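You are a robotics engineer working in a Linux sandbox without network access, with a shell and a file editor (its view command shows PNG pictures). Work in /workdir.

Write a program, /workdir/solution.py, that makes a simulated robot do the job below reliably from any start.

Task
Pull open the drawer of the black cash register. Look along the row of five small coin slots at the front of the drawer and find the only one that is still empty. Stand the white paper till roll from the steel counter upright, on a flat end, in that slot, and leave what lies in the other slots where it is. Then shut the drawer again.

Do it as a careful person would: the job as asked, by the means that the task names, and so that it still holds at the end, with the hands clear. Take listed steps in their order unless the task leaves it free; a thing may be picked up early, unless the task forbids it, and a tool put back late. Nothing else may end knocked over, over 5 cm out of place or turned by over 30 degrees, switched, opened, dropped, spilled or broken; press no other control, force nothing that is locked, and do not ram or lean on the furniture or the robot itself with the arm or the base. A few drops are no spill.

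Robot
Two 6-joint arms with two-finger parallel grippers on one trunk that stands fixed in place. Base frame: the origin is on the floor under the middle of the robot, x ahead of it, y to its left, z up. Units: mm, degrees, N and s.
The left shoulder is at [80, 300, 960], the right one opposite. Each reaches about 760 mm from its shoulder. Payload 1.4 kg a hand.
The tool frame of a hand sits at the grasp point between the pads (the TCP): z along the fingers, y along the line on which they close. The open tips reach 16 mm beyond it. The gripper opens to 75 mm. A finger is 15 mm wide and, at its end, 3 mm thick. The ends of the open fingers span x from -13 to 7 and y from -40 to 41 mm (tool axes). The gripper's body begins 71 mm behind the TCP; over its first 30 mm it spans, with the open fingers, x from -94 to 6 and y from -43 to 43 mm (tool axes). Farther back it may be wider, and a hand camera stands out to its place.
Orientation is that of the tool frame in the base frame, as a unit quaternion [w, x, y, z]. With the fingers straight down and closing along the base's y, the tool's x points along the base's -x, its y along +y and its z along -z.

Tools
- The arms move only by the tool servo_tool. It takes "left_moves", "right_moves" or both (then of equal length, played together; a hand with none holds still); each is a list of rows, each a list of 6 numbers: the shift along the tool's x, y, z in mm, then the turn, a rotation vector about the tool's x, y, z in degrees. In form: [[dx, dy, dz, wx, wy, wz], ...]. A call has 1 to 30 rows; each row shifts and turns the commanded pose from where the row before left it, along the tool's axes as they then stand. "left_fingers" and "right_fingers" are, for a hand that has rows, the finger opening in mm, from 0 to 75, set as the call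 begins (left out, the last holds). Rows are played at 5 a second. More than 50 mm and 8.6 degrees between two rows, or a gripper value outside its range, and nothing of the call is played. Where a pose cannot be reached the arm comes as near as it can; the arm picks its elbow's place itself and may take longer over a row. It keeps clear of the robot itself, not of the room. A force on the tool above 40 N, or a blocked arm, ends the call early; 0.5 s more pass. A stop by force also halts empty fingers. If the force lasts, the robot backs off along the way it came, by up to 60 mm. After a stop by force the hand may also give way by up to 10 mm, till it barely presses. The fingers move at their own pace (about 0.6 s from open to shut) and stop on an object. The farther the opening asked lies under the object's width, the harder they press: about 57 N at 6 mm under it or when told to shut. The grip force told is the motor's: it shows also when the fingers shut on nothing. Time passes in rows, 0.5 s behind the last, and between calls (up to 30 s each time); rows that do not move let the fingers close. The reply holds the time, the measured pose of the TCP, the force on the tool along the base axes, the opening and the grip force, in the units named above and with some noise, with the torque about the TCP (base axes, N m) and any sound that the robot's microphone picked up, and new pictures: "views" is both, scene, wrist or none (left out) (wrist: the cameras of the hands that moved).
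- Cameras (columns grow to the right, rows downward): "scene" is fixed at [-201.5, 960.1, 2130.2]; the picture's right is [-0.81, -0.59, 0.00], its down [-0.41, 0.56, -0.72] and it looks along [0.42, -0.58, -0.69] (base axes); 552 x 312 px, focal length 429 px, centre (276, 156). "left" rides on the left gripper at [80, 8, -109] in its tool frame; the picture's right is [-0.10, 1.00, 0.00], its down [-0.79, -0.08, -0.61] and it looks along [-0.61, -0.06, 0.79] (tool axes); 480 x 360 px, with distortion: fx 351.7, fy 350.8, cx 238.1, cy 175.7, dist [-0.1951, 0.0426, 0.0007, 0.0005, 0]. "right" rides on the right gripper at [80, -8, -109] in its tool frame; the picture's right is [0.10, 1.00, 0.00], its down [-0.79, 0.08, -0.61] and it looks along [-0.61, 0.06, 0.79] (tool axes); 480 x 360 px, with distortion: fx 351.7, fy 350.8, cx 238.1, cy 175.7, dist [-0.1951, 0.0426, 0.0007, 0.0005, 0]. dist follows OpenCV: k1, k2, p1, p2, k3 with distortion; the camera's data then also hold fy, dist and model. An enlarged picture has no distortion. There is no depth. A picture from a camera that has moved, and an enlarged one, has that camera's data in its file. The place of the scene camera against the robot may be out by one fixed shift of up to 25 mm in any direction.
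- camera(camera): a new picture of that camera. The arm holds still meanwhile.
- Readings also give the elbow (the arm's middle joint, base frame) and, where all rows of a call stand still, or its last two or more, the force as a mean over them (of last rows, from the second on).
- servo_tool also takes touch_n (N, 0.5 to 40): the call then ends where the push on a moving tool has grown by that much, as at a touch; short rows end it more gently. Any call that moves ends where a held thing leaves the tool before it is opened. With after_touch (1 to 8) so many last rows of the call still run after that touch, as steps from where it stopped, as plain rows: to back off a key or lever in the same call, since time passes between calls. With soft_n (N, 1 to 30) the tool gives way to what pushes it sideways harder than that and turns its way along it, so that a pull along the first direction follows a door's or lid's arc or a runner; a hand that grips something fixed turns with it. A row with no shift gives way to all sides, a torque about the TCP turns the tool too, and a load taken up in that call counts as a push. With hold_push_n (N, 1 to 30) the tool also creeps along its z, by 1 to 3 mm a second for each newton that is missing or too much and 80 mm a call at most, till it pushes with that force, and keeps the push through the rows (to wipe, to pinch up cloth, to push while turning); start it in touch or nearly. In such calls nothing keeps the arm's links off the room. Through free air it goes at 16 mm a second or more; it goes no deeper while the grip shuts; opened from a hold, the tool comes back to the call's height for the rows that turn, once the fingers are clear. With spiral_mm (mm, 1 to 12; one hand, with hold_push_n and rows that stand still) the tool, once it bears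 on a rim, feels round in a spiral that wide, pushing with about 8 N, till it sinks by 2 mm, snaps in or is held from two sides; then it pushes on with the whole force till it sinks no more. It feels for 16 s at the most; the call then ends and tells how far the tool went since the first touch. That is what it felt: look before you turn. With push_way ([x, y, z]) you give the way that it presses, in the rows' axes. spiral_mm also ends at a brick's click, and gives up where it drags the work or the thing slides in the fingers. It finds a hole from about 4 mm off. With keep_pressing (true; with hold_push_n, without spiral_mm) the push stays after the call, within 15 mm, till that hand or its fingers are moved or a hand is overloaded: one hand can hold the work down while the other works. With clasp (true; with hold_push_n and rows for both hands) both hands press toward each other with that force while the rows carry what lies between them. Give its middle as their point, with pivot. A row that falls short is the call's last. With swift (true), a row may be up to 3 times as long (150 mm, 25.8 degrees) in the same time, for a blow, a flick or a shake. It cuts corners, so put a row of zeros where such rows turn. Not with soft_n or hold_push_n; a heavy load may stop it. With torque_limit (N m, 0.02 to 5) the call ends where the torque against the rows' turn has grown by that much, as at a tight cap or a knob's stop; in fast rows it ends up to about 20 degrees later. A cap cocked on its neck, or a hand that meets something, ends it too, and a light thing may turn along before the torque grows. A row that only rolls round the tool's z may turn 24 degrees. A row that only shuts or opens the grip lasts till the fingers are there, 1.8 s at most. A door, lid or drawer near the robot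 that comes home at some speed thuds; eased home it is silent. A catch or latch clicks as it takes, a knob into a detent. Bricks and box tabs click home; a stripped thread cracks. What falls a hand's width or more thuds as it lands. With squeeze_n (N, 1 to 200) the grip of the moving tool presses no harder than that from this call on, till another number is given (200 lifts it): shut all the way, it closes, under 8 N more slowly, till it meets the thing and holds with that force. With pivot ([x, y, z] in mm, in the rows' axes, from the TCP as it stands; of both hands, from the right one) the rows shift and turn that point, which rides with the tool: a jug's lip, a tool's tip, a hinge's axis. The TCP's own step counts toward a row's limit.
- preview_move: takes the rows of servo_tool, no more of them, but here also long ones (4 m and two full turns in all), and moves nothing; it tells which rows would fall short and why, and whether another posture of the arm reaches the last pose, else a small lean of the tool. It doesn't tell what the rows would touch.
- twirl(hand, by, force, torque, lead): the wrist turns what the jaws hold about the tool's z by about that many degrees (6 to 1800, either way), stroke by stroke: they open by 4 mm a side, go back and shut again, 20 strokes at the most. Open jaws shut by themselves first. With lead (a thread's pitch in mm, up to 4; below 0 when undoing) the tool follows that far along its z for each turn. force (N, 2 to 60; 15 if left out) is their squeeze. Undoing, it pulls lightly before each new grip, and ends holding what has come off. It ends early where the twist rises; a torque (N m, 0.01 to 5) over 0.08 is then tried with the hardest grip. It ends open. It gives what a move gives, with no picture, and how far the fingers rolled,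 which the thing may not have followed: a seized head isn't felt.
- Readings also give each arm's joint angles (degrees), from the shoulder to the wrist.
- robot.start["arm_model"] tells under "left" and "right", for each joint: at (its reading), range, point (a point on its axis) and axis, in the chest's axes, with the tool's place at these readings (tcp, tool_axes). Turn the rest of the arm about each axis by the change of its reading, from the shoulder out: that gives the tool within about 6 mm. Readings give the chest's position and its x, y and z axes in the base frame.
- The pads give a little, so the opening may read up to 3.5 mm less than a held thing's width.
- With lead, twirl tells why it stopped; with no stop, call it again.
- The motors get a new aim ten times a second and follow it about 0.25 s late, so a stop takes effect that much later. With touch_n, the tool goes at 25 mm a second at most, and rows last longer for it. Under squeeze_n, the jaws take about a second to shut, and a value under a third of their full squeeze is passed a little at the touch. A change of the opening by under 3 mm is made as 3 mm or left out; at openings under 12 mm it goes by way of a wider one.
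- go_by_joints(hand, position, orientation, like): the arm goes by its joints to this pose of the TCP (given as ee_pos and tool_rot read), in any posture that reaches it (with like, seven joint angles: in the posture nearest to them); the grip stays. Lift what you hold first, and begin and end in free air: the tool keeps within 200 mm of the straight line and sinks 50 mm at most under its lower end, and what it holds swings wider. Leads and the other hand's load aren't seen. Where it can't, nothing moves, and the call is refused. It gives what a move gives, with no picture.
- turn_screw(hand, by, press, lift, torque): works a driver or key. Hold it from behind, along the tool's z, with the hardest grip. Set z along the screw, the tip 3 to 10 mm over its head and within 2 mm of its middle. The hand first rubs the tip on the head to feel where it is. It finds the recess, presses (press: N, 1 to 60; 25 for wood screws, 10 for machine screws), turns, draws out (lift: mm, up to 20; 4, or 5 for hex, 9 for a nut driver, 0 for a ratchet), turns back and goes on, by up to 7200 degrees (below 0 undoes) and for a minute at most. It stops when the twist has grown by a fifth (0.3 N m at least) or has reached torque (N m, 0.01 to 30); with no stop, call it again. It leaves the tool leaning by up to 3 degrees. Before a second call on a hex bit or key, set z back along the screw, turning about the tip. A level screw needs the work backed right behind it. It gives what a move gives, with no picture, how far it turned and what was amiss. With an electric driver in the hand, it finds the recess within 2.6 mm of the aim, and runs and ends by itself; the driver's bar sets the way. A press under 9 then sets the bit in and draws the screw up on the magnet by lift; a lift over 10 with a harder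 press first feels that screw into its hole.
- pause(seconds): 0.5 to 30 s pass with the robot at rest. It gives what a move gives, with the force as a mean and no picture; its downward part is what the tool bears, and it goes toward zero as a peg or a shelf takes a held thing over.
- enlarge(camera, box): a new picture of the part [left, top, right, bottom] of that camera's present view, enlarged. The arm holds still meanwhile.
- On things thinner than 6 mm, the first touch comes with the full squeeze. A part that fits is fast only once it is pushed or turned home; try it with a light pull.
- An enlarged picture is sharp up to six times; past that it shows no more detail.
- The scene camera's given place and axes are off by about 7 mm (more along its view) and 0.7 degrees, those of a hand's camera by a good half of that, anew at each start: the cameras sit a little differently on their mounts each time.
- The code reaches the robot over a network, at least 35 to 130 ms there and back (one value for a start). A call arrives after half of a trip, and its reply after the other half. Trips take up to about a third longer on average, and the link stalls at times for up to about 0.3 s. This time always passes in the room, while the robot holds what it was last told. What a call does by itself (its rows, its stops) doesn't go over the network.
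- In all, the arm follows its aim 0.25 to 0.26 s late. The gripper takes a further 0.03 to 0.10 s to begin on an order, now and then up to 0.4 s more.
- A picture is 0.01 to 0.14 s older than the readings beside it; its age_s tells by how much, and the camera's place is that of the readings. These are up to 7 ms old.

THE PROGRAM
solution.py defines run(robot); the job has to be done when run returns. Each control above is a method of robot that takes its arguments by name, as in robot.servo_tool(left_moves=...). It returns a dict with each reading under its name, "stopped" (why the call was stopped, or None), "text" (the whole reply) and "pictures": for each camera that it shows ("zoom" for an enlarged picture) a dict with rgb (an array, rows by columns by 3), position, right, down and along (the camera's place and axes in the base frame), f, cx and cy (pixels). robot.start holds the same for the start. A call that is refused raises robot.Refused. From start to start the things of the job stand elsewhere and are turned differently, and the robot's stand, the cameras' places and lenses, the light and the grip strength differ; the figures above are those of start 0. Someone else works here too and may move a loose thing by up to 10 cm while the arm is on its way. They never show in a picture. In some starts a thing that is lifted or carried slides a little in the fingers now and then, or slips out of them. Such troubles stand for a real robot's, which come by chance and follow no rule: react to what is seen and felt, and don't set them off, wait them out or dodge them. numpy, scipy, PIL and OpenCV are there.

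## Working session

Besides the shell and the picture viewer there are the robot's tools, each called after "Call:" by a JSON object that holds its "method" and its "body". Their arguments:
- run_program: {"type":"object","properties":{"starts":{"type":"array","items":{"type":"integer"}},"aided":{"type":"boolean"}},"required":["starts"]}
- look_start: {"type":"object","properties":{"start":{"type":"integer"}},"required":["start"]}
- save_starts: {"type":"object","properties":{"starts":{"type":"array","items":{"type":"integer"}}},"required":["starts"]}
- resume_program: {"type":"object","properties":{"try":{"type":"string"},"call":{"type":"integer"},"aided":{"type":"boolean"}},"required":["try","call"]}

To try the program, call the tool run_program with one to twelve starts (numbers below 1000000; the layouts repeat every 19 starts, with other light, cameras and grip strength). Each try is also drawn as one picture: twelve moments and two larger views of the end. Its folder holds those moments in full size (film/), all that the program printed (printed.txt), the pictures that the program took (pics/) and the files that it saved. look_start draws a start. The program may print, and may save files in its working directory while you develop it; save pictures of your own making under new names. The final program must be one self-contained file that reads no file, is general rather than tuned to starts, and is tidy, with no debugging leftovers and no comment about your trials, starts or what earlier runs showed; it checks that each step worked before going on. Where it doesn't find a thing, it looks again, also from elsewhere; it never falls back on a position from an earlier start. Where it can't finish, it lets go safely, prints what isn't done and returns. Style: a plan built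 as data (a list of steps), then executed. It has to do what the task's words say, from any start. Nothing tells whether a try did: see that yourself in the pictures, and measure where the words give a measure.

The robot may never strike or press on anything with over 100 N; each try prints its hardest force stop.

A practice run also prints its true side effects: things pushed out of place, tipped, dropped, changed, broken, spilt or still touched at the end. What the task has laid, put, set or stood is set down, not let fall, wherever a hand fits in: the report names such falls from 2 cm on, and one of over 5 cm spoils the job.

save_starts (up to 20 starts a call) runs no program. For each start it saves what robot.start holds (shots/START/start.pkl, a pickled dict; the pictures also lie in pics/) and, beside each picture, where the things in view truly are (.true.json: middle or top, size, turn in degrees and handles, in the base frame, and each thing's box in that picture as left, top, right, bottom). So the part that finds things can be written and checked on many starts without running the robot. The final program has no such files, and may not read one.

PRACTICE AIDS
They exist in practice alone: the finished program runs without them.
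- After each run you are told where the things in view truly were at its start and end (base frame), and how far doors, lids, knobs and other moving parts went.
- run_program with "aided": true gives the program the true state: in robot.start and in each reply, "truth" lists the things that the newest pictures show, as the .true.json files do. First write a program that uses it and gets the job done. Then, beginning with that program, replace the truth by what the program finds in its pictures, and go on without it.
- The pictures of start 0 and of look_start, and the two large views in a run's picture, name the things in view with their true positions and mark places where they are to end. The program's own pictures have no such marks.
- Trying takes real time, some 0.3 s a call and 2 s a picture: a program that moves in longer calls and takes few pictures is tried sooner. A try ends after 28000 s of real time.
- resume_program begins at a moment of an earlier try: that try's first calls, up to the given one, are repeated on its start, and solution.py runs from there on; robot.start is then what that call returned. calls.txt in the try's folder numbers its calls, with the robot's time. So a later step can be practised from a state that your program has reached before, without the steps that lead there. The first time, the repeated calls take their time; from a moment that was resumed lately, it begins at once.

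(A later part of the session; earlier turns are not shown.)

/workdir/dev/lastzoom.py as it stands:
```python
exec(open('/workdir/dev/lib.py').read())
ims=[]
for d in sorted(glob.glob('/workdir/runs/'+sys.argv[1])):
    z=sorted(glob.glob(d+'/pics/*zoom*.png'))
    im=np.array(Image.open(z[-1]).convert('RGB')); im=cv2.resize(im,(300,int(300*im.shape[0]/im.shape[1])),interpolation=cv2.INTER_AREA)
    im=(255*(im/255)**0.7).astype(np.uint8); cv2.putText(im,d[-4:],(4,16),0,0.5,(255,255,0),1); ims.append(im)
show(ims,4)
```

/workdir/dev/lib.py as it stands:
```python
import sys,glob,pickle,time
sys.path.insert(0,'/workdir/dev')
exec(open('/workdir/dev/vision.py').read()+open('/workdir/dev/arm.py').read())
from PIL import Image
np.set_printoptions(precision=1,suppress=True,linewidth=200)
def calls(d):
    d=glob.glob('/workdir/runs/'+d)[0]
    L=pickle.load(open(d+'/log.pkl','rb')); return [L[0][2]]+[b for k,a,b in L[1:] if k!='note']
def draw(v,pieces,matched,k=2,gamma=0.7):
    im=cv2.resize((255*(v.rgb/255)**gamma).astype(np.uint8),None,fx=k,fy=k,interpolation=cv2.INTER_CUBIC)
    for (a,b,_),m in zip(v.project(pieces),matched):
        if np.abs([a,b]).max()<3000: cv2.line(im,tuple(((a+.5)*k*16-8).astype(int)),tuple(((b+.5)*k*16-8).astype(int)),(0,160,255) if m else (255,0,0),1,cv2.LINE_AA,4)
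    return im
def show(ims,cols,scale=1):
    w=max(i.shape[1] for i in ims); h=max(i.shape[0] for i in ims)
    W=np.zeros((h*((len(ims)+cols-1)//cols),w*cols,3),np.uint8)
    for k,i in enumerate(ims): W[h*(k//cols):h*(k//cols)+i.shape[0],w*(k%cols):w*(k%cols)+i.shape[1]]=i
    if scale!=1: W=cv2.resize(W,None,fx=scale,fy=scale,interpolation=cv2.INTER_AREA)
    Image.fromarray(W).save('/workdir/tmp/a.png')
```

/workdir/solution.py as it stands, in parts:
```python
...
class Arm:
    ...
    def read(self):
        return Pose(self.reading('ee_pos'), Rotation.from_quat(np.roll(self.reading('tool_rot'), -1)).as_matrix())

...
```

Call:
{"method": "run_program", "body": {"starts": [6004,6005,6006,6007,6008,6009,6010,6011,6012,6013]}}

```text
start 6004: the program ran to its end; ended at 136 s after 66 calls; force stops 0; side effects: none; picture: runs/046_start6004/film.png
truly, at the start (base frame, mm): cash register cash drawer middle [875.0, -50.0, 936.0], slid to 0.0 (shut 0.0, open 300.0); till roll middle [551.0, 361.0, 925.0], turned 143.0 degrees
truly, at the end (base frame, mm): cash register cash drawer middle [875.0, -50.0, 936.0], slid to -0.0 (shut 0.0, open 300.0); till roll middle [795.0, 14.0, 948.0], turned 101.0 degrees; cash register cash key middle [827.0, -169.0, 1054.0], slid to -0.0 (shut 0.0, open 2.0); beer token middle [775.0, -50.0, 926.0], turned 0.0 degrees; cash register one key middle [850.0, -25.0, 1061.0], slid to -0.0 (shut 0.0, open 2.0); cash register five key middle [873.0, -49.0, 1068.0], slid to -0.0 (shut 0.0, open 2.0); beer token middle [775.0, 75.0, 926.0], turned 0.0 degrees; cash register void key middle [896.0, -169.0, 1076.0], slid to -0.0 (shut 0.0, open 2.0)
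truly, parts that move: cash register cash drawer slides from 0 (shut) to 300 (open) mm: 0 at the start, 0 to 286.9 on the way, -0 at the end; cash register cash key slides from 0 (shut) to 2 (open) mm: -0 at the start, -0 to -0 on the way, -0 at the end; cash register one key slides from 0 (shut) to 2 (open) mm: -0 at the start, -0 to -0 on the way, -0 at the end; cash register five key slides from 0 (shut) to 2 (open) mm: -0 at the start, -0 to -0 on the way, -0 at the end; cash register void key slides from 0 (shut) to 2 (open) mm: -0 at the start, -0 to -0 on the way, -0 at the end
The roll stands in the empty slot and the drawer is shut.

start 6005: the program ran to its end; ended at 132 s after 63 calls; force stops 0; side effects: none; picture: runs/046_start6005/film.png
truly, at the start (base frame, mm): cash register cash drawer middle [825.0, -100.0, 936.0], slid to -0.0 (shut 0.0, open 300.0); till roll middle [611.0, 147.0, 925.0], turned -56.0 degrees; cash register cash key middle [777.0, -219.0, 1054.0], slid to -0.0 (shut 0.0, open 2.0)
truly, at the end (base frame, mm): cash register cash drawer middle [825.0, -100.0, 936.0], slid to 0.0 (shut 0.0, open 300.0); till roll middle [747.0, -38.0, 948.0], turned -71.0 degrees; cash register one key middle [800.0, -75.0, 1061.0], slid to -0.0 (shut 0.0, open 2.0); cash register cash key middle [777.0, -219.0, 1054.0], slid to -0.0 (shut 0.0, open 2.0); cash register five key middle [823.0, -99.0, 1068.0], slid to -0.0 (shut 0.0, open 2.0); beer token middle [766.0, -100.0, 926.0], turned 0.0 degrees; beer token middle [766.0, 25.0, 926.0], turned 0.0 degrees; cash register void key middle [846.0, -219.0, 1076.0], slid to -0.0 (shut 0.0, open 2.0)
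truly, parts that move: cash register cash drawer slides from 0 (shut) to 300 (open) mm: -0 at the start, -0 to 290 on the way, 0 at the end; cash register cash key slides from 0 (shut) to 2 (open) mm: -0 at the start, -0 to -0 on the way, -0 at the end; cash register void key slides from 0 (shut) to 2 (open) mm: -0 at the start, -0 to -0 on the way, -0 at the end; cash register one key slides from 0 (shut) to 2 (open) mm: -0 at the start, -0 to -0 on the way, -0 at the end; cash register five key slides from 0 (shut) to 2 (open) mm: -0 at the start, -0 to -0 on the way, -0 at the end
The roll stands in the empty slot and the drawer is shut.

start 6006: the program ran to its end; ended at 135 s after 62 calls; force stops 0; side effects: none; picture: runs/046_start6006/film.png
truly, at the start (base frame, mm): cash register cash drawer middle [875.0, -100.0, 936.0], slid to 0.0 (shut 0.0, open 300.0); till roll middle [518.0, 290.0, 925.0], turned 67.0 degrees
truly, at the end (base frame, mm): cash register cash drawer middle [875.0, -100.0, 936.0], slid to -0.0 (shut 0.0, open 300.0); till roll middle [795.0, -36.0, 948.0], turned 33.0 degrees; beer token middle [769.0, -100.0, 926.0], turned 0.0 degrees; cash register one key middle [850.0, -75.0, 1061.0], slid to -0.0 (shut 0.0, open 2.0); cash register cash key middle [827.0, -219.0, 1054.0], slid to -0.0 (shut 0.0, open 2.0); cash register five key middle [873.0, -99.0, 1068.0], slid to -0.0 (shut 0.0, open 2.0); beer token middle [769.0, 25.0, 926.0], turned 0.0 degrees; cash register void key middle [896.0, -219.0, 1076.0], slid to -0.0 (shut 0.0, open 2.0)
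truly, parts that move: cash register cash drawer slides from 0 (shut) to 300 (open) mm: 0 at the start, 0 to 285.4 on the way, -0 at the end; cash register cash key slides from 0 (shut) to 2 (open) mm: -0 at the start, -0 to -0 on the way, -0 at the end; cash register one key slides from 0 (shut) to 2 (open) mm: -0 at the start, -0 to -0 on the way, -0 at the end; cash register five key slides from 0 (shut) to 2 (open) mm: -0 at the start, -0 to -0 on the way, -0 at the end; cash register void key slides from 0 (shut) to 2 (open) mm: -0 at the start, -0 to -0 on the way, -0 at the end
The roll stands in the empty slot and the drawer is shut.

start 6007: the program ran to its end; ended at 174 s after 85 calls; force stops 0; side effects: none; picture: runs/046_start6007/film.png
truly, at the start (base frame, mm): cash register cash drawer middle [875.0, -150.0, 936.0], slid to 0.0 (shut 0.0, open 300.0); till roll middle [666.0, 126.0, 925.0], turned -39.0 degrees; second cash register coin slot top [792.0, -88.0, 923.0], turned -90.0 degrees
truly, at the end (base frame, mm): cash register cash drawer middle [875.0, -150.0, 936.0], slid to -0.0 (shut 0.0, open 300.0); till roll middle [797.0, -86.0, 948.0], turned -55.0 degrees; second cash register coin slot top [793.0, -88.0, 923.0], turned -90.0 degrees; cash register one key middle [850.0, -125.0, 1061.0], slid to -0.0 (shut 0.0, open 2.0); beer token middle [805.0, -150.0, 926.0], turned 0.0 degrees; cash register five key middle [873.0, -149.0, 1068.0], slid to -0.0 (shut 0.0, open 2.0); beer token middle [805.0, -25.0, 926.0], turned 0.0 degrees; cash register cash key middle [827.0, -269.0, 1054.0], slid to -0.0 (shut 0.0, open 2.0); cash register void key middle [896.0, -269.0, 1076.0], slid to -0.0 (shut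 0.0, open 2.0)
truly, parts that move: cash register cash drawer slides from 0 (shut) to 300 (open) mm: 0 at the start, 0 to 291.6 on the way, -0 at the end; cash register cash key slides from 0 (shut) to 2 (open) mm: -0 at the start, -0 to -0 on the way, -0 at the end; cash register one key slides from 0 (shut) to 2 (open) mm: -0 at the start, -0 to -0 on the way, -0 at the end; cash register five key slides from 0 (shut) to 2 (open) mm: -0 at the start, -0 to -0 on the way, -0 at the end; cash register void key slides from 0 (shut) to 2 (open) mm: -0 at the start, -0 to -0 on the way, -0 at the end
pick up the roll: the roll slipped out of the fingers
The roll stands in the empty slot and the drawer is shut.

start 6008: the program ran to its end; ended at 141 s after 66 calls; force stops 0; side effects: none; picture: runs/046_start6008/film.png
truly, at the start (base frame, mm): cash register cash drawer middle [925.0, -50.0, 936.0], slid to 0.0 (shut 0.0, open 300.0); till roll middle [642.0, 190.0, 925.0], turned -19.0 degrees
truly, at the end (base frame, mm): cash register cash drawer middle [925.0, -50.0, 936.0], slid to -0.0 (shut 0.0, open 300.0); till roll middle [849.0, 10.0, 948.0], turned -55.0 degrees; cash register cash key middle [877.0, -169.0, 1054.0], slid to -0.0 (shut 0.0, open 2.0); cash register one key middle [900.0, -25.0, 1061.0], slid to -0.0 (shut 0.0, open 2.0); cash register five key middle [923.0, -49.0, 1068.0], slid to -0.0 (shut 0.0, open 2.0); beer token middle [864.0, -50.0, 926.0], turned 0.0 degrees; cash register void key middle [946.0, -169.0, 1076.0], slid to -0.0 (shut 0.0, open 2.0); beer token middle [864.0, 75.0, 926.0], turned 0.0 degrees
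truly, parts that move: cash register cash drawer slides from 0 (shut) to 300 (open) mm: 0 at the start, 0 to 286.2 on the way, -0 at the end; cash register cash key slides from 0 (shut) to 2 (open) mm: -0 at the start, -0 to -0 on the way, -0 at the end; cash register one key slides from 0 (shut) to 2 (open) mm: -0 at the start, -0 to -0 on the way, -0 at the end; cash register five key slides from 0 (shut) to 2 (open) mm: -0 at the start, -0 to -0 on the way, -0 at the end; cash register void key slides from 0 (shut) to 2 (open) mm: -0 at the start, -0 to -0 on the way, -0 at the end
The roll stands in the empty slot and the drawer is shut.

start 6009: the program ran to its end; ended at 143 s after 68 calls; force stops 0; side effects: none; picture: runs/046_start6009/film.png
truly, at the start (base frame, mm): cash register cash drawer middle [825.0, -100.0, 936.0], slid to 0.0 (shut 0.0, open 300.0); till roll middle [526.0, 261.0, 925.0], turned 49.0 degrees
truly, at the end (base frame, mm): cash register cash drawer middle [825.0, -100.0, 936.0], slid to -0.0 (shut 0.0, open 300.0); till roll middle [746.0, -36.0, 948.0], turned 18.0 degrees; cash register one key middle [800.0, -75.0, 1061.0], slid to -0.0 (shut 0.0, open 2.0); cash register cash key middle [777.0, -219.0, 1054.0], slid to -0.0 (shut 0.0, open 2.0); cash register five key middle [823.0, -99.0, 1068.0], slid to -0.0 (shut 0.0, open 2.0); beer token middle [761.0, -100.0, 926.0], turned 0.0 degrees; beer token middle [761.0, 25.0, 926.0], turned 0.0 degrees; cash register void key middle [846.0, -219.0, 1076.0], slid to -0.0 (shut 0.0, open 2.0)
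truly, parts that move: cash register cash drawer slides from 0 (shut) to 300 (open) mm: 0 at the start, 0 to 286.9 on the way, -0 at the end; cash register one key slides from 0 (shut) to 2 (open) mm: -0 at the start, -0 to -0 on the way, -0 at the end; cash register five key slides from 0 (shut) to 2 (open) mm: -0 at the start, -0 to -0 on the way, -0 at the end; cash register cash key slides from 0 (shut) to 2 (open) mm: -0 at the start, -0 to -0 on the way, -0 at the end; cash register void key slides from 0 (shut) to 2 (open) mm: -0 at the start, -0 to -0 on the way, -0 at the end
The roll stands in the empty slot and the drawer is shut.

start 6010: the program ran to its end; ended at 132 s after 62 calls; force stops 0; side effects: none; picture: runs/046_start6010/film.png
truly, at the start (base frame, mm): cash register cash drawer middle [875.0, -100.0, 936.0], slid to 0.0 (shut 0.0, open 300.0); till roll middle [601.0, 195.0, 925.0], turned -35.0 degrees
truly, at the end (base frame, mm): cash register cash drawer middle [875.0, -100.0, 936.0], slid to -0.0 (shut 0.0, open 300.0); till roll middle [792.0, -39.0, 948.0], turned -57.0 degrees; cash register one key middle [850.0, -75.0, 1061.0], slid to -0.0 (shut 0.0, open 2.0); cash register cash key middle [827.0, -219.0, 1054.0], slid to -0.0 (shut 0.0, open 2.0); cash register five key middle [873.0, -99.0, 1068.0], slid to -0.0 (shut 0.0, open 2.0); beer token middle [816.0, -100.0, 926.0], turned 0.0 degrees; cash register void key middle [896.0, -219.0, 1076.0], slid to -0.0 (shut 0.0, open 2.0); beer token middle [816.0, 25.0, 926.0], turned 0.0 degrees
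truly, parts that move: cash register cash drawer slides from 0 (shut) to 300 (open) mm: 0 at the start, 0 to 291 on the way, -0 at the end; cash register cash key slides from 0 (shut) to 2 (open) mm: -0 at the start, -0 to -0 on the way, -0 at the end; cash register one key slides from 0 (shut) to 2 (open) mm: -0 at the start, -0 to -0 on the way, -0 at the end; cash register five key slides from 0 (shut) to 2 (open) mm: -0 at the start, -0 to -0 on the way, -0 at the end; cash register void key slides from 0 (shut) to 2 (open) mm: -0 at the start, -0 to -0 on the way, -0 at the end
The roll stands in the empty slot and the drawer is shut.

start 6011: the program ran to its end; ended at 142 s after 68 calls; force stops 0; side effects: none; picture: runs/046_start6011/film.png
truly, at the start (base frame, mm): cash register cash drawer middle [875.0, -100.0, 936.0], slid to 0.0 (shut 0.0, open 300.0); till roll middle [622.0, 305.0, 925.0], turned 34.0 degrees
truly, at the end (base frame, mm): cash register cash drawer middle [875.0, -100.0, 936.0], slid to 0.1 (shut 0.0, open 300.0); till roll middle [800.0, -38.0, 948.0], turned -1.0 degrees; cash register one key middle [850.0, -75.0, 1061.0], slid to -0.0 (shut 0.0, open 2.0); cash register cash key middle [827.0, -219.0, 1054.0], slid to -0.0 (shut 0.0, open 2.0); beer token middle [810.0, -100.0, 926.0], turned 0.0 degrees; cash register five key middle [873.0, -99.0, 1068.0], slid to -0.0 (shut 0.0, open 2.0); beer token middle [810.0, 25.0, 926.0], turned 0.0 degrees; cash register void key middle [896.0, -219.0, 1076.0], slid to -0.0 (shut 0.0, open 2.0)
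truly, parts that move: cash register cash drawer slides from 0 (shut) to 300 (open) mm: 0 at the start, 0 to 291.1 on the way, 0.1 at the end; cash register cash key slides from 0 (shut) to 2 (open) mm: -0 at the start, -0 to -0 on the way, -0 at the end; cash register one key slides from 0 (shut) to 2 (open) mm: -0 at the start, -0 to -0 on the way, -0 at the end; cash register five key slides from 0 (shut) to 2 (open) mm: -0 at the start, -0 to -0 on the way, -0 at the end; cash register void key slides from 0 (shut) to 2 (open) mm: -0 at the start, -0 to -0 on the way, -0 at the end
The roll stands in the empty slot and the drawer is shut.

start 6012: the program ran to its end; ended at 135 s after 63 calls; force stops 0; side effects: none; picture: runs/046_start6012/film.png
truly, at the start (base frame, mm): cash register cash drawer middle [875.0, -150.0, 936.0], slid to 0.0 (shut 0.0, open 300.0); till roll middle [572.0, 174.0, 925.0], turned -144.0 degrees
truly, at the end (base frame, mm): cash register cash drawer middle [875.0, -150.0, 936.0], slid to -0.0 (shut 0.0, open 300.0); till roll middle [795.0, -88.0, 948.0], turned -164.0 degrees; cash register one key middle [850.0, -125.0, 1061.0], slid to -0.0 (shut 0.0, open 2.0); beer token middle [779.0, -150.0, 926.0], turned 0.0 degrees; beer token middle [779.0, -25.0, 926.0], turned 0.0 degrees; cash register five key middle [873.0, -149.0, 1068.0], slid to -0.0 (shut 0.0, open 2.0); cash register cash key middle [827.0, -269.0, 1054.0], slid to -0.0 (shut 0.0, open 2.0); cash register void key middle [896.0, -269.0, 1076.0], slid to -0.0 (shut 0.0, open 2.0)
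truly, parts that move: cash register cash drawer slides from 0 (shut) to 300 (open) mm: 0 at the start, 0 to 290.2 on the way, -0 at the end; cash register cash key slides from 0 (shut) to 2 (open) mm: -0 at the start, -0 to -0 on the way, -0 at the end; cash register one key slides from 0 (shut) to 2 (open) mm: -0 at the start, -0 to -0 on the way, -0 at the end; cash register five key slides from 0 (shut) to 2 (open) mm: -0 at the start, -0 to -0 on the way, -0 at the end; cash register void key slides from 0 (shut) to 2 (open) mm: -0 at the start, -0 to -0 on the way, -0 at the end
The roll stands in the empty slot and the drawer is shut.

start 6013: the program ran to its end; ended at 136 s after 63 calls; force stops 0; side effects: none; picture: runs/046_start6013/film.png
truly, at the start (base frame, mm): cash register cash drawer middle [875.0, -100.0, 936.0], slid to 0.0 (shut 0.0, open 300.0); till roll middle [616.0, 215.0, 925.0], turned 44.0 degrees
truly, at the end (base frame, mm): cash register cash drawer middle [875.0, -100.0, 936.0], slid to 0.0 (shut 0.0, open 300.0); till roll middle [796.0, -37.0, 948.0], turned 18.0 degrees; beer token middle [775.0, -100.0, 926.0], turned 0.0 degrees; cash register one key middle [850.0, -75.0, 1061.0], slid to -0.0 (shut 0.0, open 2.0); cash register cash key middle [827.0, -219.0, 1054.0], slid to -0.0 (shut 0.0, open 2.0); cash register five key middle [873.0, -99.0, 1068.0], slid to -0.0 (shut 0.0, open 2.0); beer token middle [775.0, 25.0, 926.0], turned 0.0 degrees; cash register void key middle [896.0, -219.0, 1076.0], slid to -0.0 (shut 0.0, open 2.0)
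truly, parts that move: cash register cash drawer slides from 0 (shut) to 300 (open) mm: 0 at the start, 0 to 285.7 on the way, 0 at the end; cash register cash key slides from 0 (shut) to 2 (open) mm: -0 at the start, -0 to -0 on the way, -0 at the end; cash register one key slides from 0 (shut) to 2 (open) mm: -0 at the start, -0 to -0 on the way, -0 at the end; cash register five key slides from 0 (shut) to 2 (open) mm: -0 at the start, -0 to -0 on the way, -0 at the end; cash register void key slides from 0 (shut) to 2 (open) mm: -0 at the start, -0 to -0 on the way, -0 at the end
The roll stands in the empty slot and the drawer is shut.
```

Call:
{"method": "run_program", "body": {"starts": [6014,6015,6016,6017,6018,6019,6020,6021,6022]}}

```text
start 6014: the program ran to its end; ended at 174 s after 83 calls; force stops 0; side effects: none; picture: runs/047_start6014/film.png
truly, at the start (base frame, mm): cash register cash drawer middle [825.0, -50.0, 936.0], slid to 0.0 (shut 0.0, open 300.0); till roll middle [556.0, 355.0, 925.0], turned 123.0 degrees; cash register cash key middle [777.0, -169.0, 1054.0], slid to -0.0 (shut 0.0, open 2.0)
truly, at the end (base frame, mm): cash register cash drawer middle [825.0, -50.0, 936.0], slid to -0.0 (shut 0.0, open 300.0); till roll middle [746.0, 14.0, 948.0], turned 74.0 degrees; cash register cash key middle [777.0, -169.0, 1054.0], slid to -0.0 (shut 0.0, open 2.0); beer token middle [720.0, -50.0, 926.0], turned 0.0 degrees; cash register one key middle [800.0, -25.0, 1061.0], slid to -0.0 (shut 0.0, open 2.0); cash register five key middle [823.0, -49.0, 1068.0], slid to -0.0 (shut 0.0, open 2.0); beer token middle [720.0, 75.0, 926.0], turned 0.0 degrees; cash register void key middle [846.0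, -169.0, 1076.0], slid to -0.0 (shut 0.0, open 2.0)
truly, parts that move: cash register cash drawer slides from 0 (shut) to 300 (open) mm: 0 at the start, 0 to 289.4 on the way, -0 at the end; cash register cash key slides from 0 (shut) to 2 (open) mm: -0 at the start, -0 to -0 on the way, -0 at the end; cash register void key slides from 0 (shut) to 2 (open) mm: -0 at the start, -0 to -0 on the way, -0 at the end; cash register one key slides from 0 (shut) to 2 (open) mm: -0 at the start, -0 to -0 on the way, -0 at the end; cash register five key slides from 0 (shut) to 2 (open) mm: -0 at the start, -0 to -0 on the way, -0 at the end
bring the roll over the slot: the roll slipped out of the fingers
The roll stands in the empty slot and the drawer is shut.

start 6015: the program ran to its end; ended at 136 s after 65 calls; force stops 0; side effects: none; picture: runs/047_start6015/film.png
truly, at the start (base frame, mm): cash register cash drawer middle [875.0, -100.0, 936.0], slid to 0.0 (shut 0.0, open 300.0); till roll middle [554.0, 225.0, 925.0], turned -84.0 degrees
truly, at the end (base frame, mm): cash register cash drawer middle [875.0, -100.0, 936.0], slid to 0.1 (shut 0.0, open 300.0); till roll middle [796.0, -39.0, 948.0], turned -101.0 degrees; beer token middle [769.0, -100.0, 926.0], turned 0.0 degrees; cash register one key middle [850.0, -75.0, 1061.0], slid to -0.0 (shut 0.0, open 2.0); cash register cash key middle [827.0, -219.0, 1054.0], slid to -0.0 (shut 0.0, open 2.0); cash register five key middle [873.0, -99.0, 1068.0], slid to -0.0 (shut 0.0, open 2.0); beer token middle [769.0, 25.0, 926.0], turned 0.0 degrees; cash register void key middle [896.0, -219.0, 1076.0], slid to -0.0 (shut 0.0, open 2.0)
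truly, parts that move: cash register cash drawer slides from 0 (shut) to 300 (open) mm: 0 at the start, 0 to 289.9 on the way, 0.1 at the end; cash register cash key slides from 0 (shut) to 2 (open) mm: -0 at the start, -0 to -0 on the way, -0 at the end; cash register one key slides from 0 (shut) to 2 (open) mm: -0 at the start, -0 to -0 on the way, -0 at the end; cash register five key slides from 0 (shut) to 2 (open) mm: -0 at the start, -0 to -0 on the way, -0 at the end; cash register void key slides from 0 (shut) to 2 (open) mm: -0 at the start, -0 to -0 on the way, -0 at the end
The roll stands in the empty slot and the drawer is shut.

start 6016: the program ran to its end; ended at 134 s after 62 calls; force stops 0; side effects: none; picture: runs/047_start6016/film.png
truly, at the start (base frame, mm): cash register cash drawer middle [825.0, -50.0, 936.0], slid to 0.0 (shut 0.0, open 300.0); till roll middle [467.0, 249.0, 925.0], turned 49.0 degrees; cash register cash key middle [777.0, -169.0, 1054.0], slid to -0.0 (shut 0.0, open 2.0)
truly, at the end (base frame, mm): cash register cash drawer middle [825.0, -50.0, 936.0], slid to -0.0 (shut 0.0, open 300.0); till roll middle [746.0, 14.0, 948.0], turned 32.0 degrees; cash register cash key middle [777.0, -169.0, 1054.0], slid to -0.0 (shut 0.0, open 2.0); cash register one key middle [800.0, -25.0, 1061.0], slid to -0.0 (shut 0.0, open 2.0); cash register five key middle [823.0, -49.0, 1068.0], slid to -0.0 (shut 0.0, open 2.0); beer token middle [762.0, -50.0, 926.0], turned 0.0 degrees; cash register void key middle [846.0, -169.0, 1076.0], slid to -0.0 (shut 0.0, open 2.0); beer token middle [762.0, 75.0, 926.0], turned 0.0 degrees
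truly, parts that move: cash register cash drawer slides from 0 (shut) to 300 (open) mm: 0 at the start, 0 to 287.8 on the way, -0 at the end; cash register cash key slides from 0 (shut) to 2 (open) mm: -0 at the start, -0 to -0 on the way, -0 at the end; cash register void key slides from 0 (shut) to 2 (open) mm: -0 at the start, -0 to -0 on the way, -0 at the end; cash register one key slides from 0 (shut) to 2 (open) mm: -0 at the start, -0 to -0 on the way, -0 at the end; cash register five key slides from 0 (shut) to 2 (open) mm: -0 at the start, -0 to -0 on the way, -0 at the end
The roll stands in the empty slot and the drawer is shut.

start 6017: the program ran to its end; ended at 141 s after 64 calls; force stops 0; side effects: none; picture: runs/047_start6017/film.png
truly, at the start (base frame, mm): cash register cash drawer middle [825.0, -150.0, 936.0], slid to 0.0 (shut 0.0, open 300.0); till roll middle [478.0, 211.0, 925.0], turned 126.0 degrees
truly, at the end (base frame, mm): cash register cash drawer middle [825.0, -150.0, 936.0], slid to 0.0 (shut 0.0, open 300.0); till roll middle [744.0, -88.0, 948.0], turned 103.0 degrees; cash register one key middle [800.0, -125.0, 1061.0], slid to -0.0 (shut 0.0, open 2.0); beer token middle [742.0, -150.0, 926.0], turned 0.0 degrees; cash register five key middle [823.0, -149.0, 1068.0], slid to -0.0 (shut 0.0, open 2.0); beer token middle [742.0, -25.0, 926.0], turned 0.0 degrees; cash register cash key middle [777.0, -269.0, 1054.0], slid to -0.0 (shut 0.0, open 2.0); cash register void key middle [846.0, -269.0, 1076.0], slid to -0.0 (shut 0.0, open 2.0)
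truly, parts that move: cash register cash drawer slides from 0 (shut) to 300 (open) mm: 0 at the start, 0 to 286.8 on the way, 0 at the end; cash register one key slides from 0 (shut) to 2 (open) mm: -0 at the start, -0 to -0 on the way, -0 at the end; cash register cash key slides from 0 (shut) to 2 (open) mm: -0 at the start, -0 to -0 on the way, -0 at the end; cash register void key slides from 0 (shut) to 2 (open) mm: -0 at the start, -0 to -0 on the way, -0 at the end; cash register five key slides from 0 (shut) to 2 (open) mm: -0 at the start, -0 to -0 on the way, -0 at the end
The roll stands in the empty slot and the drawer is shut.

start 6018: the program ran to its end; ended at 134 s after 62 calls; force stops 0; side effects: none; picture: runs/047_start6018/film.png
truly, at the start (base frame, mm): cash register cash drawer middle [875.0, -100.0, 936.0], slid to 0.0 (shut 0.0, open 300.0); till roll middle [569.0, 320.0, 925.0], turned 4.0 degrees
truly, at the end (base frame, mm): cash register cash drawer middle [875.0, -100.0, 936.0], slid to 0.0 (shut 0.0, open 300.0); till roll middle [795.0, -37.0, 948.0], turned -33.0 degrees; beer token middle [769.0, -100.0, 926.0], turned 0.0 degrees; cash register one key middle [850.0, -75.0, 1061.0], slid to -0.0 (shut 0.0, open 2.0); cash register cash key middle [827.0, -219.0, 1054.0], slid to -0.0 (shut 0.0, open 2.0); cash register five key middle [873.0, -99.0, 1068.0], slid to -0.0 (shut 0.0, open 2.0); beer token middle [769.0, 25.0, 926.0], turned 0.0 degrees; cash register void key middle [896.0, -219.0, 1076.0], slid to -0.0 (shut 0.0, open 2.0)
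truly, parts that move: cash register cash drawer slides from 0 (shut) to 300 (open) mm: 0 at the start, 0 to 287.4 on the way, 0 at the end; cash register cash key slides from 0 (shut) to 2 (open) mm: -0 at the start, -0 to -0 on the way, -0 at the end; cash register one key slides from 0 (shut) to 2 (open) mm: -0 at the start, -0 to -0 on the way, -0 at the end; cash register five key slides from 0 (shut) to 2 (open) mm: -0 at the start, -0 to -0 on the way, -0 at the end; cash register void key slides from 0 (shut) to 2 (open) mm: -0 at the start, -0 to -0 on the way, -0 at the end
The roll stands in the empty slot and the drawer is shut.

start 6019: the program ran to its end; ended at 135 s after 64 calls; force stops 0; side effects: none; picture: runs/047_start6019/film.png
truly, at the start (base frame, mm): cash register cash drawer middle [875.0, -100.0, 936.0], slid to 0.0 (shut 0.0, open 300.0); till roll middle [631.0, 282.0, 925.0], turned 0.0 degrees
truly, at the end (base frame, mm): cash register cash drawer middle [875.0, -100.0, 936.0], slid to 0.0 (shut 0.0, open 300.0); till roll middle [794.0, -38.0, 948.0], turned -33.0 degrees; beer token middle [771.0, -100.0, 926.0], turned 0.0 degrees; cash register one key middle [850.0, -75.0, 1061.0], slid to -0.0 (shut 0.0, open 2.0); cash register cash key middle [827.0, -219.0, 1054.0], slid to -0.0 (shut 0.0, open 2.0); cash register five key middle [873.0, -99.0, 1068.0], slid to -0.0 (shut 0.0, open 2.0); beer token middle [771.0, 25.0, 926.0], turned 0.0 degrees; cash register void key middle [896.0, -219.0, 1076.0], slid to -0.0 (shut 0.0, open 2.0)
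truly, parts that move: cash register cash drawer slides from 0 (shut) to 300 (open) mm: 0 at the start, 0 to 289.5 on the way, 0 at the end; cash register cash key slides from 0 (shut) to 2 (open) mm: -0 at the start, -0 to -0 on the way, -0 at the end; cash register one key slides from 0 (shut) to 2 (open) mm: -0 at the start, -0 to -0 on the way, -0 at the end; cash register five key slides from 0 (shut) to 2 (open) mm: -0 at the start, -0 to -0 on the way, -0 at the end; cash register void key slides from 0 (shut) to 2 (open) mm: -0 at the start, -0 to -0 on the way, -0 at the end
The roll stands in the empty slot and the drawer is shut.

start 6020: the program ran to its end; ended at 137 s after 64 calls; force stops 0; side effects: none; picture: runs/047_start6020/film.png
truly, at the start (base frame, mm): cash register cash drawer middle [875.0, -100.0, 936.0], slid to 0.0 (shut 0.0, open 300.0); till roll middle [640.0, 258.0, 925.0], turned 4.0 degrees
truly, at the end (base frame, mm): cash register cash drawer middle [875.0, -100.0, 936.0], slid to 0.0 (shut 0.0, open 300.0); till roll middle [794.0, -37.0, 948.0], turned -27.0 degrees; cash register one key middle [850.0, -75.0, 1061.0], slid to -0.0 (shut 0.0, open 2.0); beer token middle [793.0, -100.0, 926.0], turned 0.0 degrees; cash register cash key middle [827.0, -219.0, 1054.0], slid to -0.0 (shut 0.0, open 2.0); cash register five key middle [873.0, -99.0, 1068.0], slid to -0.0 (shut 0.0, open 2.0); beer token middle [793.0, 25.0, 926.0], turned 0.0 degrees; cash register void key middle [896.0, -219.0, 1076.0], slid to -0.0 (shut 0.0, open 2.0)
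truly, parts that move: cash register cash drawer slides from 0 (shut) to 300 (open) mm: 0 at the start, 0 to 288.2 on the way, 0 at the end; cash register cash key slides from 0 (shut) to 2 (open) mm: -0 at the start, -0 to -0 on the way, -0 at the end; cash register one key slides from 0 (shut) to 2 (open) mm: -0 at the start, -0 to -0 on the way, -0 at the end; cash register five key slides from 0 (shut) to 2 (open) mm: -0 at the start, -0 to -0 on the way, -0 at the end; cash register void key slides from 0 (shut) to 2 (open) mm: -0 at the start, -0 to -0 on the way, -0 at the end
The roll stands in the empty slot and the drawer is shut.

start 6021: the program ran to its end; ended at 146 s after 65 calls; force stops 0; side effects: none; picture: runs/047_start6021/film.png
truly, at the start (base frame, mm): cash register cash drawer middle [925.0, -100.0, 936.0], slid to 0.0 (shut 0.0, open 300.0); till roll middle [569.0, 252.0, 925.0], turned -3.0 degrees
truly, at the end (base frame, mm): cash register cash drawer middle [925.0, -100.0, 936.0], slid to 0.0 (shut 0.0, open 300.0); till roll middle [847.0, -40.0, 948.0], turned -29.0 degrees; cash register one key middle [900.0, -75.0, 1061.0], slid to -0.0 (shut 0.0, open 2.0); beer token middle [843.0, -100.0, 926.0], turned 0.0 degrees; cash register cash key middle [877.0, -219.0, 1054.0], slid to -0.0 (shut 0.0, open 2.0); cash register five key middle [923.0, -99.0, 1068.0], slid to -0.0 (shut 0.0, open 2.0); beer token middle [843.0, 25.0, 926.0], turned 0.0 degrees; cash register void key middle [946.0, -219.0, 1076.0], slid to -0.0 (shut 0.0, open 2.0)
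truly, parts that move: cash register cash drawer slides from 0 (shut) to 300 (open) mm: 0 at the start, 0 to 286.4 on the way, 0 at the end; cash register cash key slides from 0 (shut) to 2 (open) mm: -0 at the start, -0 to -0 on the way, -0 at the end; cash register one key slides from 0 (shut) to 2 (open) mm: -0 at the start, -0 to -0 on the way, -0 at the end; cash register five key slides from 0 (shut) to 2 (open) mm: -0 at the start, -0 to -0 on the way, -0 at the end; cash register void key slides from 0 (shut) to 2 (open) mm: -0 at the start, -0 to -0 on the way, -0 at the end
The roll stands in the empty slot and the drawer is shut.

start 6022: the program ran to its end; ended at 135 s after 64 calls; force stops 0; side effects: none; picture: runs/047_start6022/film.png
truly, at the start (base frame, mm): cash register cash drawer middle [875.0, -100.0, 936.0], slid to 0.0 (shut 0.0, open 300.0); till roll middle [605.0, 196.0, 925.0], turned -151.0 degrees
truly, at the end (base frame, mm): cash register cash drawer middle [875.0, -100.0, 936.0], slid to -0.0 (shut 0.0, open 300.0); till roll middle [794.0, -36.0, 948.0], turned -175.0 degrees; beer token middle [770.0, -100.0, 926.0], turned 0.0 degrees; cash register one key middle [850.0, -75.0, 1061.0], slid to -0.0 (shut 0.0, open 2.0); cash register cash key middle [827.0, -219.0, 1054.0], slid to -0.0 (shut 0.0, open 2.0); cash register five key middle [873.0, -99.0, 1068.0], slid to -0.0 (shut 0.0, open 2.0); beer token middle [770.0, 25.0, 926.0], turned 0.0 degrees; cash register void key middle [896.0, -219.0, 1076.0], slid to -0.0 (shut 0.0, open 2.0)
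truly, parts that move: cash register cash drawer slides from 0 (shut) to 300 (open) mm: 0 at the start, 0 to 287.1 on the way, -0 at the end; cash register cash key slides from 0 (shut) to 2 (open) mm: -0 at the start, -0 to -0 on the way, -0 at the end; cash register one key slides from 0 (shut) to 2 (open) mm: -0 at the start, -0 to -0 on the way, -0 at the end; cash register five key slides from 0 (shut) to 2 (open) mm: -0 at the start, -0 to -0 on the way, -0 at the end; cash register void key slides from 0 (shut) to 2 (open) mm: -0 at the start, -0 to -0 on the way, -0 at the end
The roll stands in the empty slot and the drawer is shut.
```

```bash
cd /workdir && sed -i 's/(300,int(300\*im.shape\[0\]\/im.shape\[1\]))/(220,int(220*im.shape[0]\/im.shape[1]))/; s/show(ims,4)/show(ims,5)/' dev/lastzoom.py && python3 dev/lastzoom.py '04[67]*'; cmp solution.py dev/final_046.py && echo same
```

```text
same
```

View /workdir/tmp/a.png

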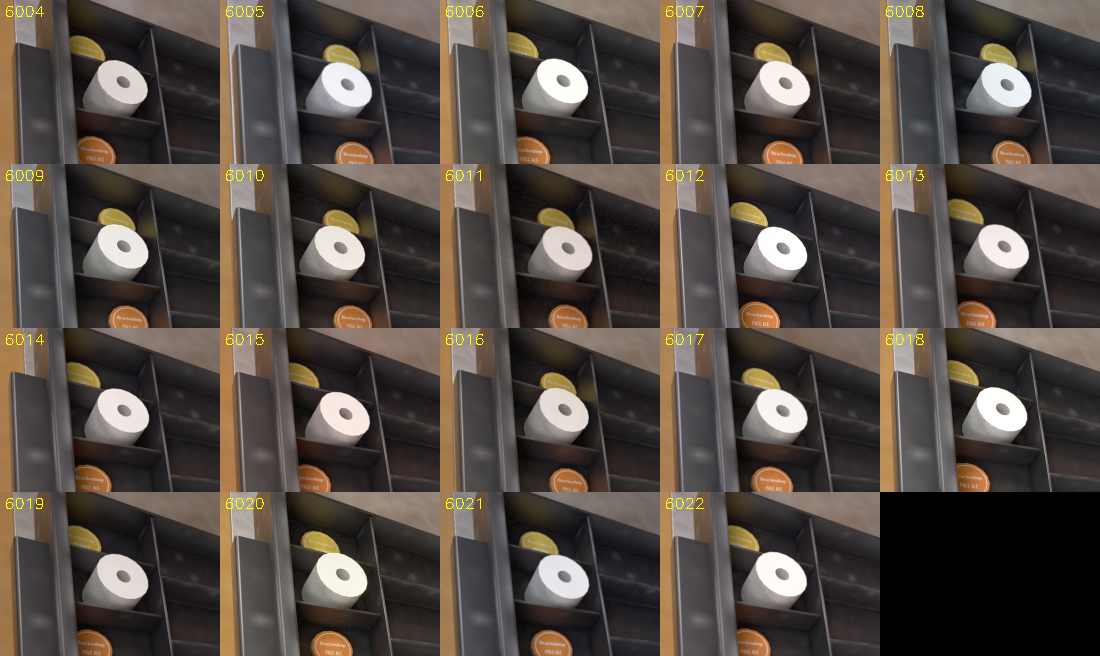

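```bash
cd /workdir && cmp solution.py dev/final_046.py && echo "identical to tested version" && python3 -c "import ast;ast.parse(open('solution.py').read());print('parses')" && wc -l solution.py && grep -nE "open\(|pickle|np\.load|imread|imwrite|truth" solution.py || echo "no file access or truth use"
```

```text
identical to tested version
parses
1190 solution.py
no file access or truth use
```

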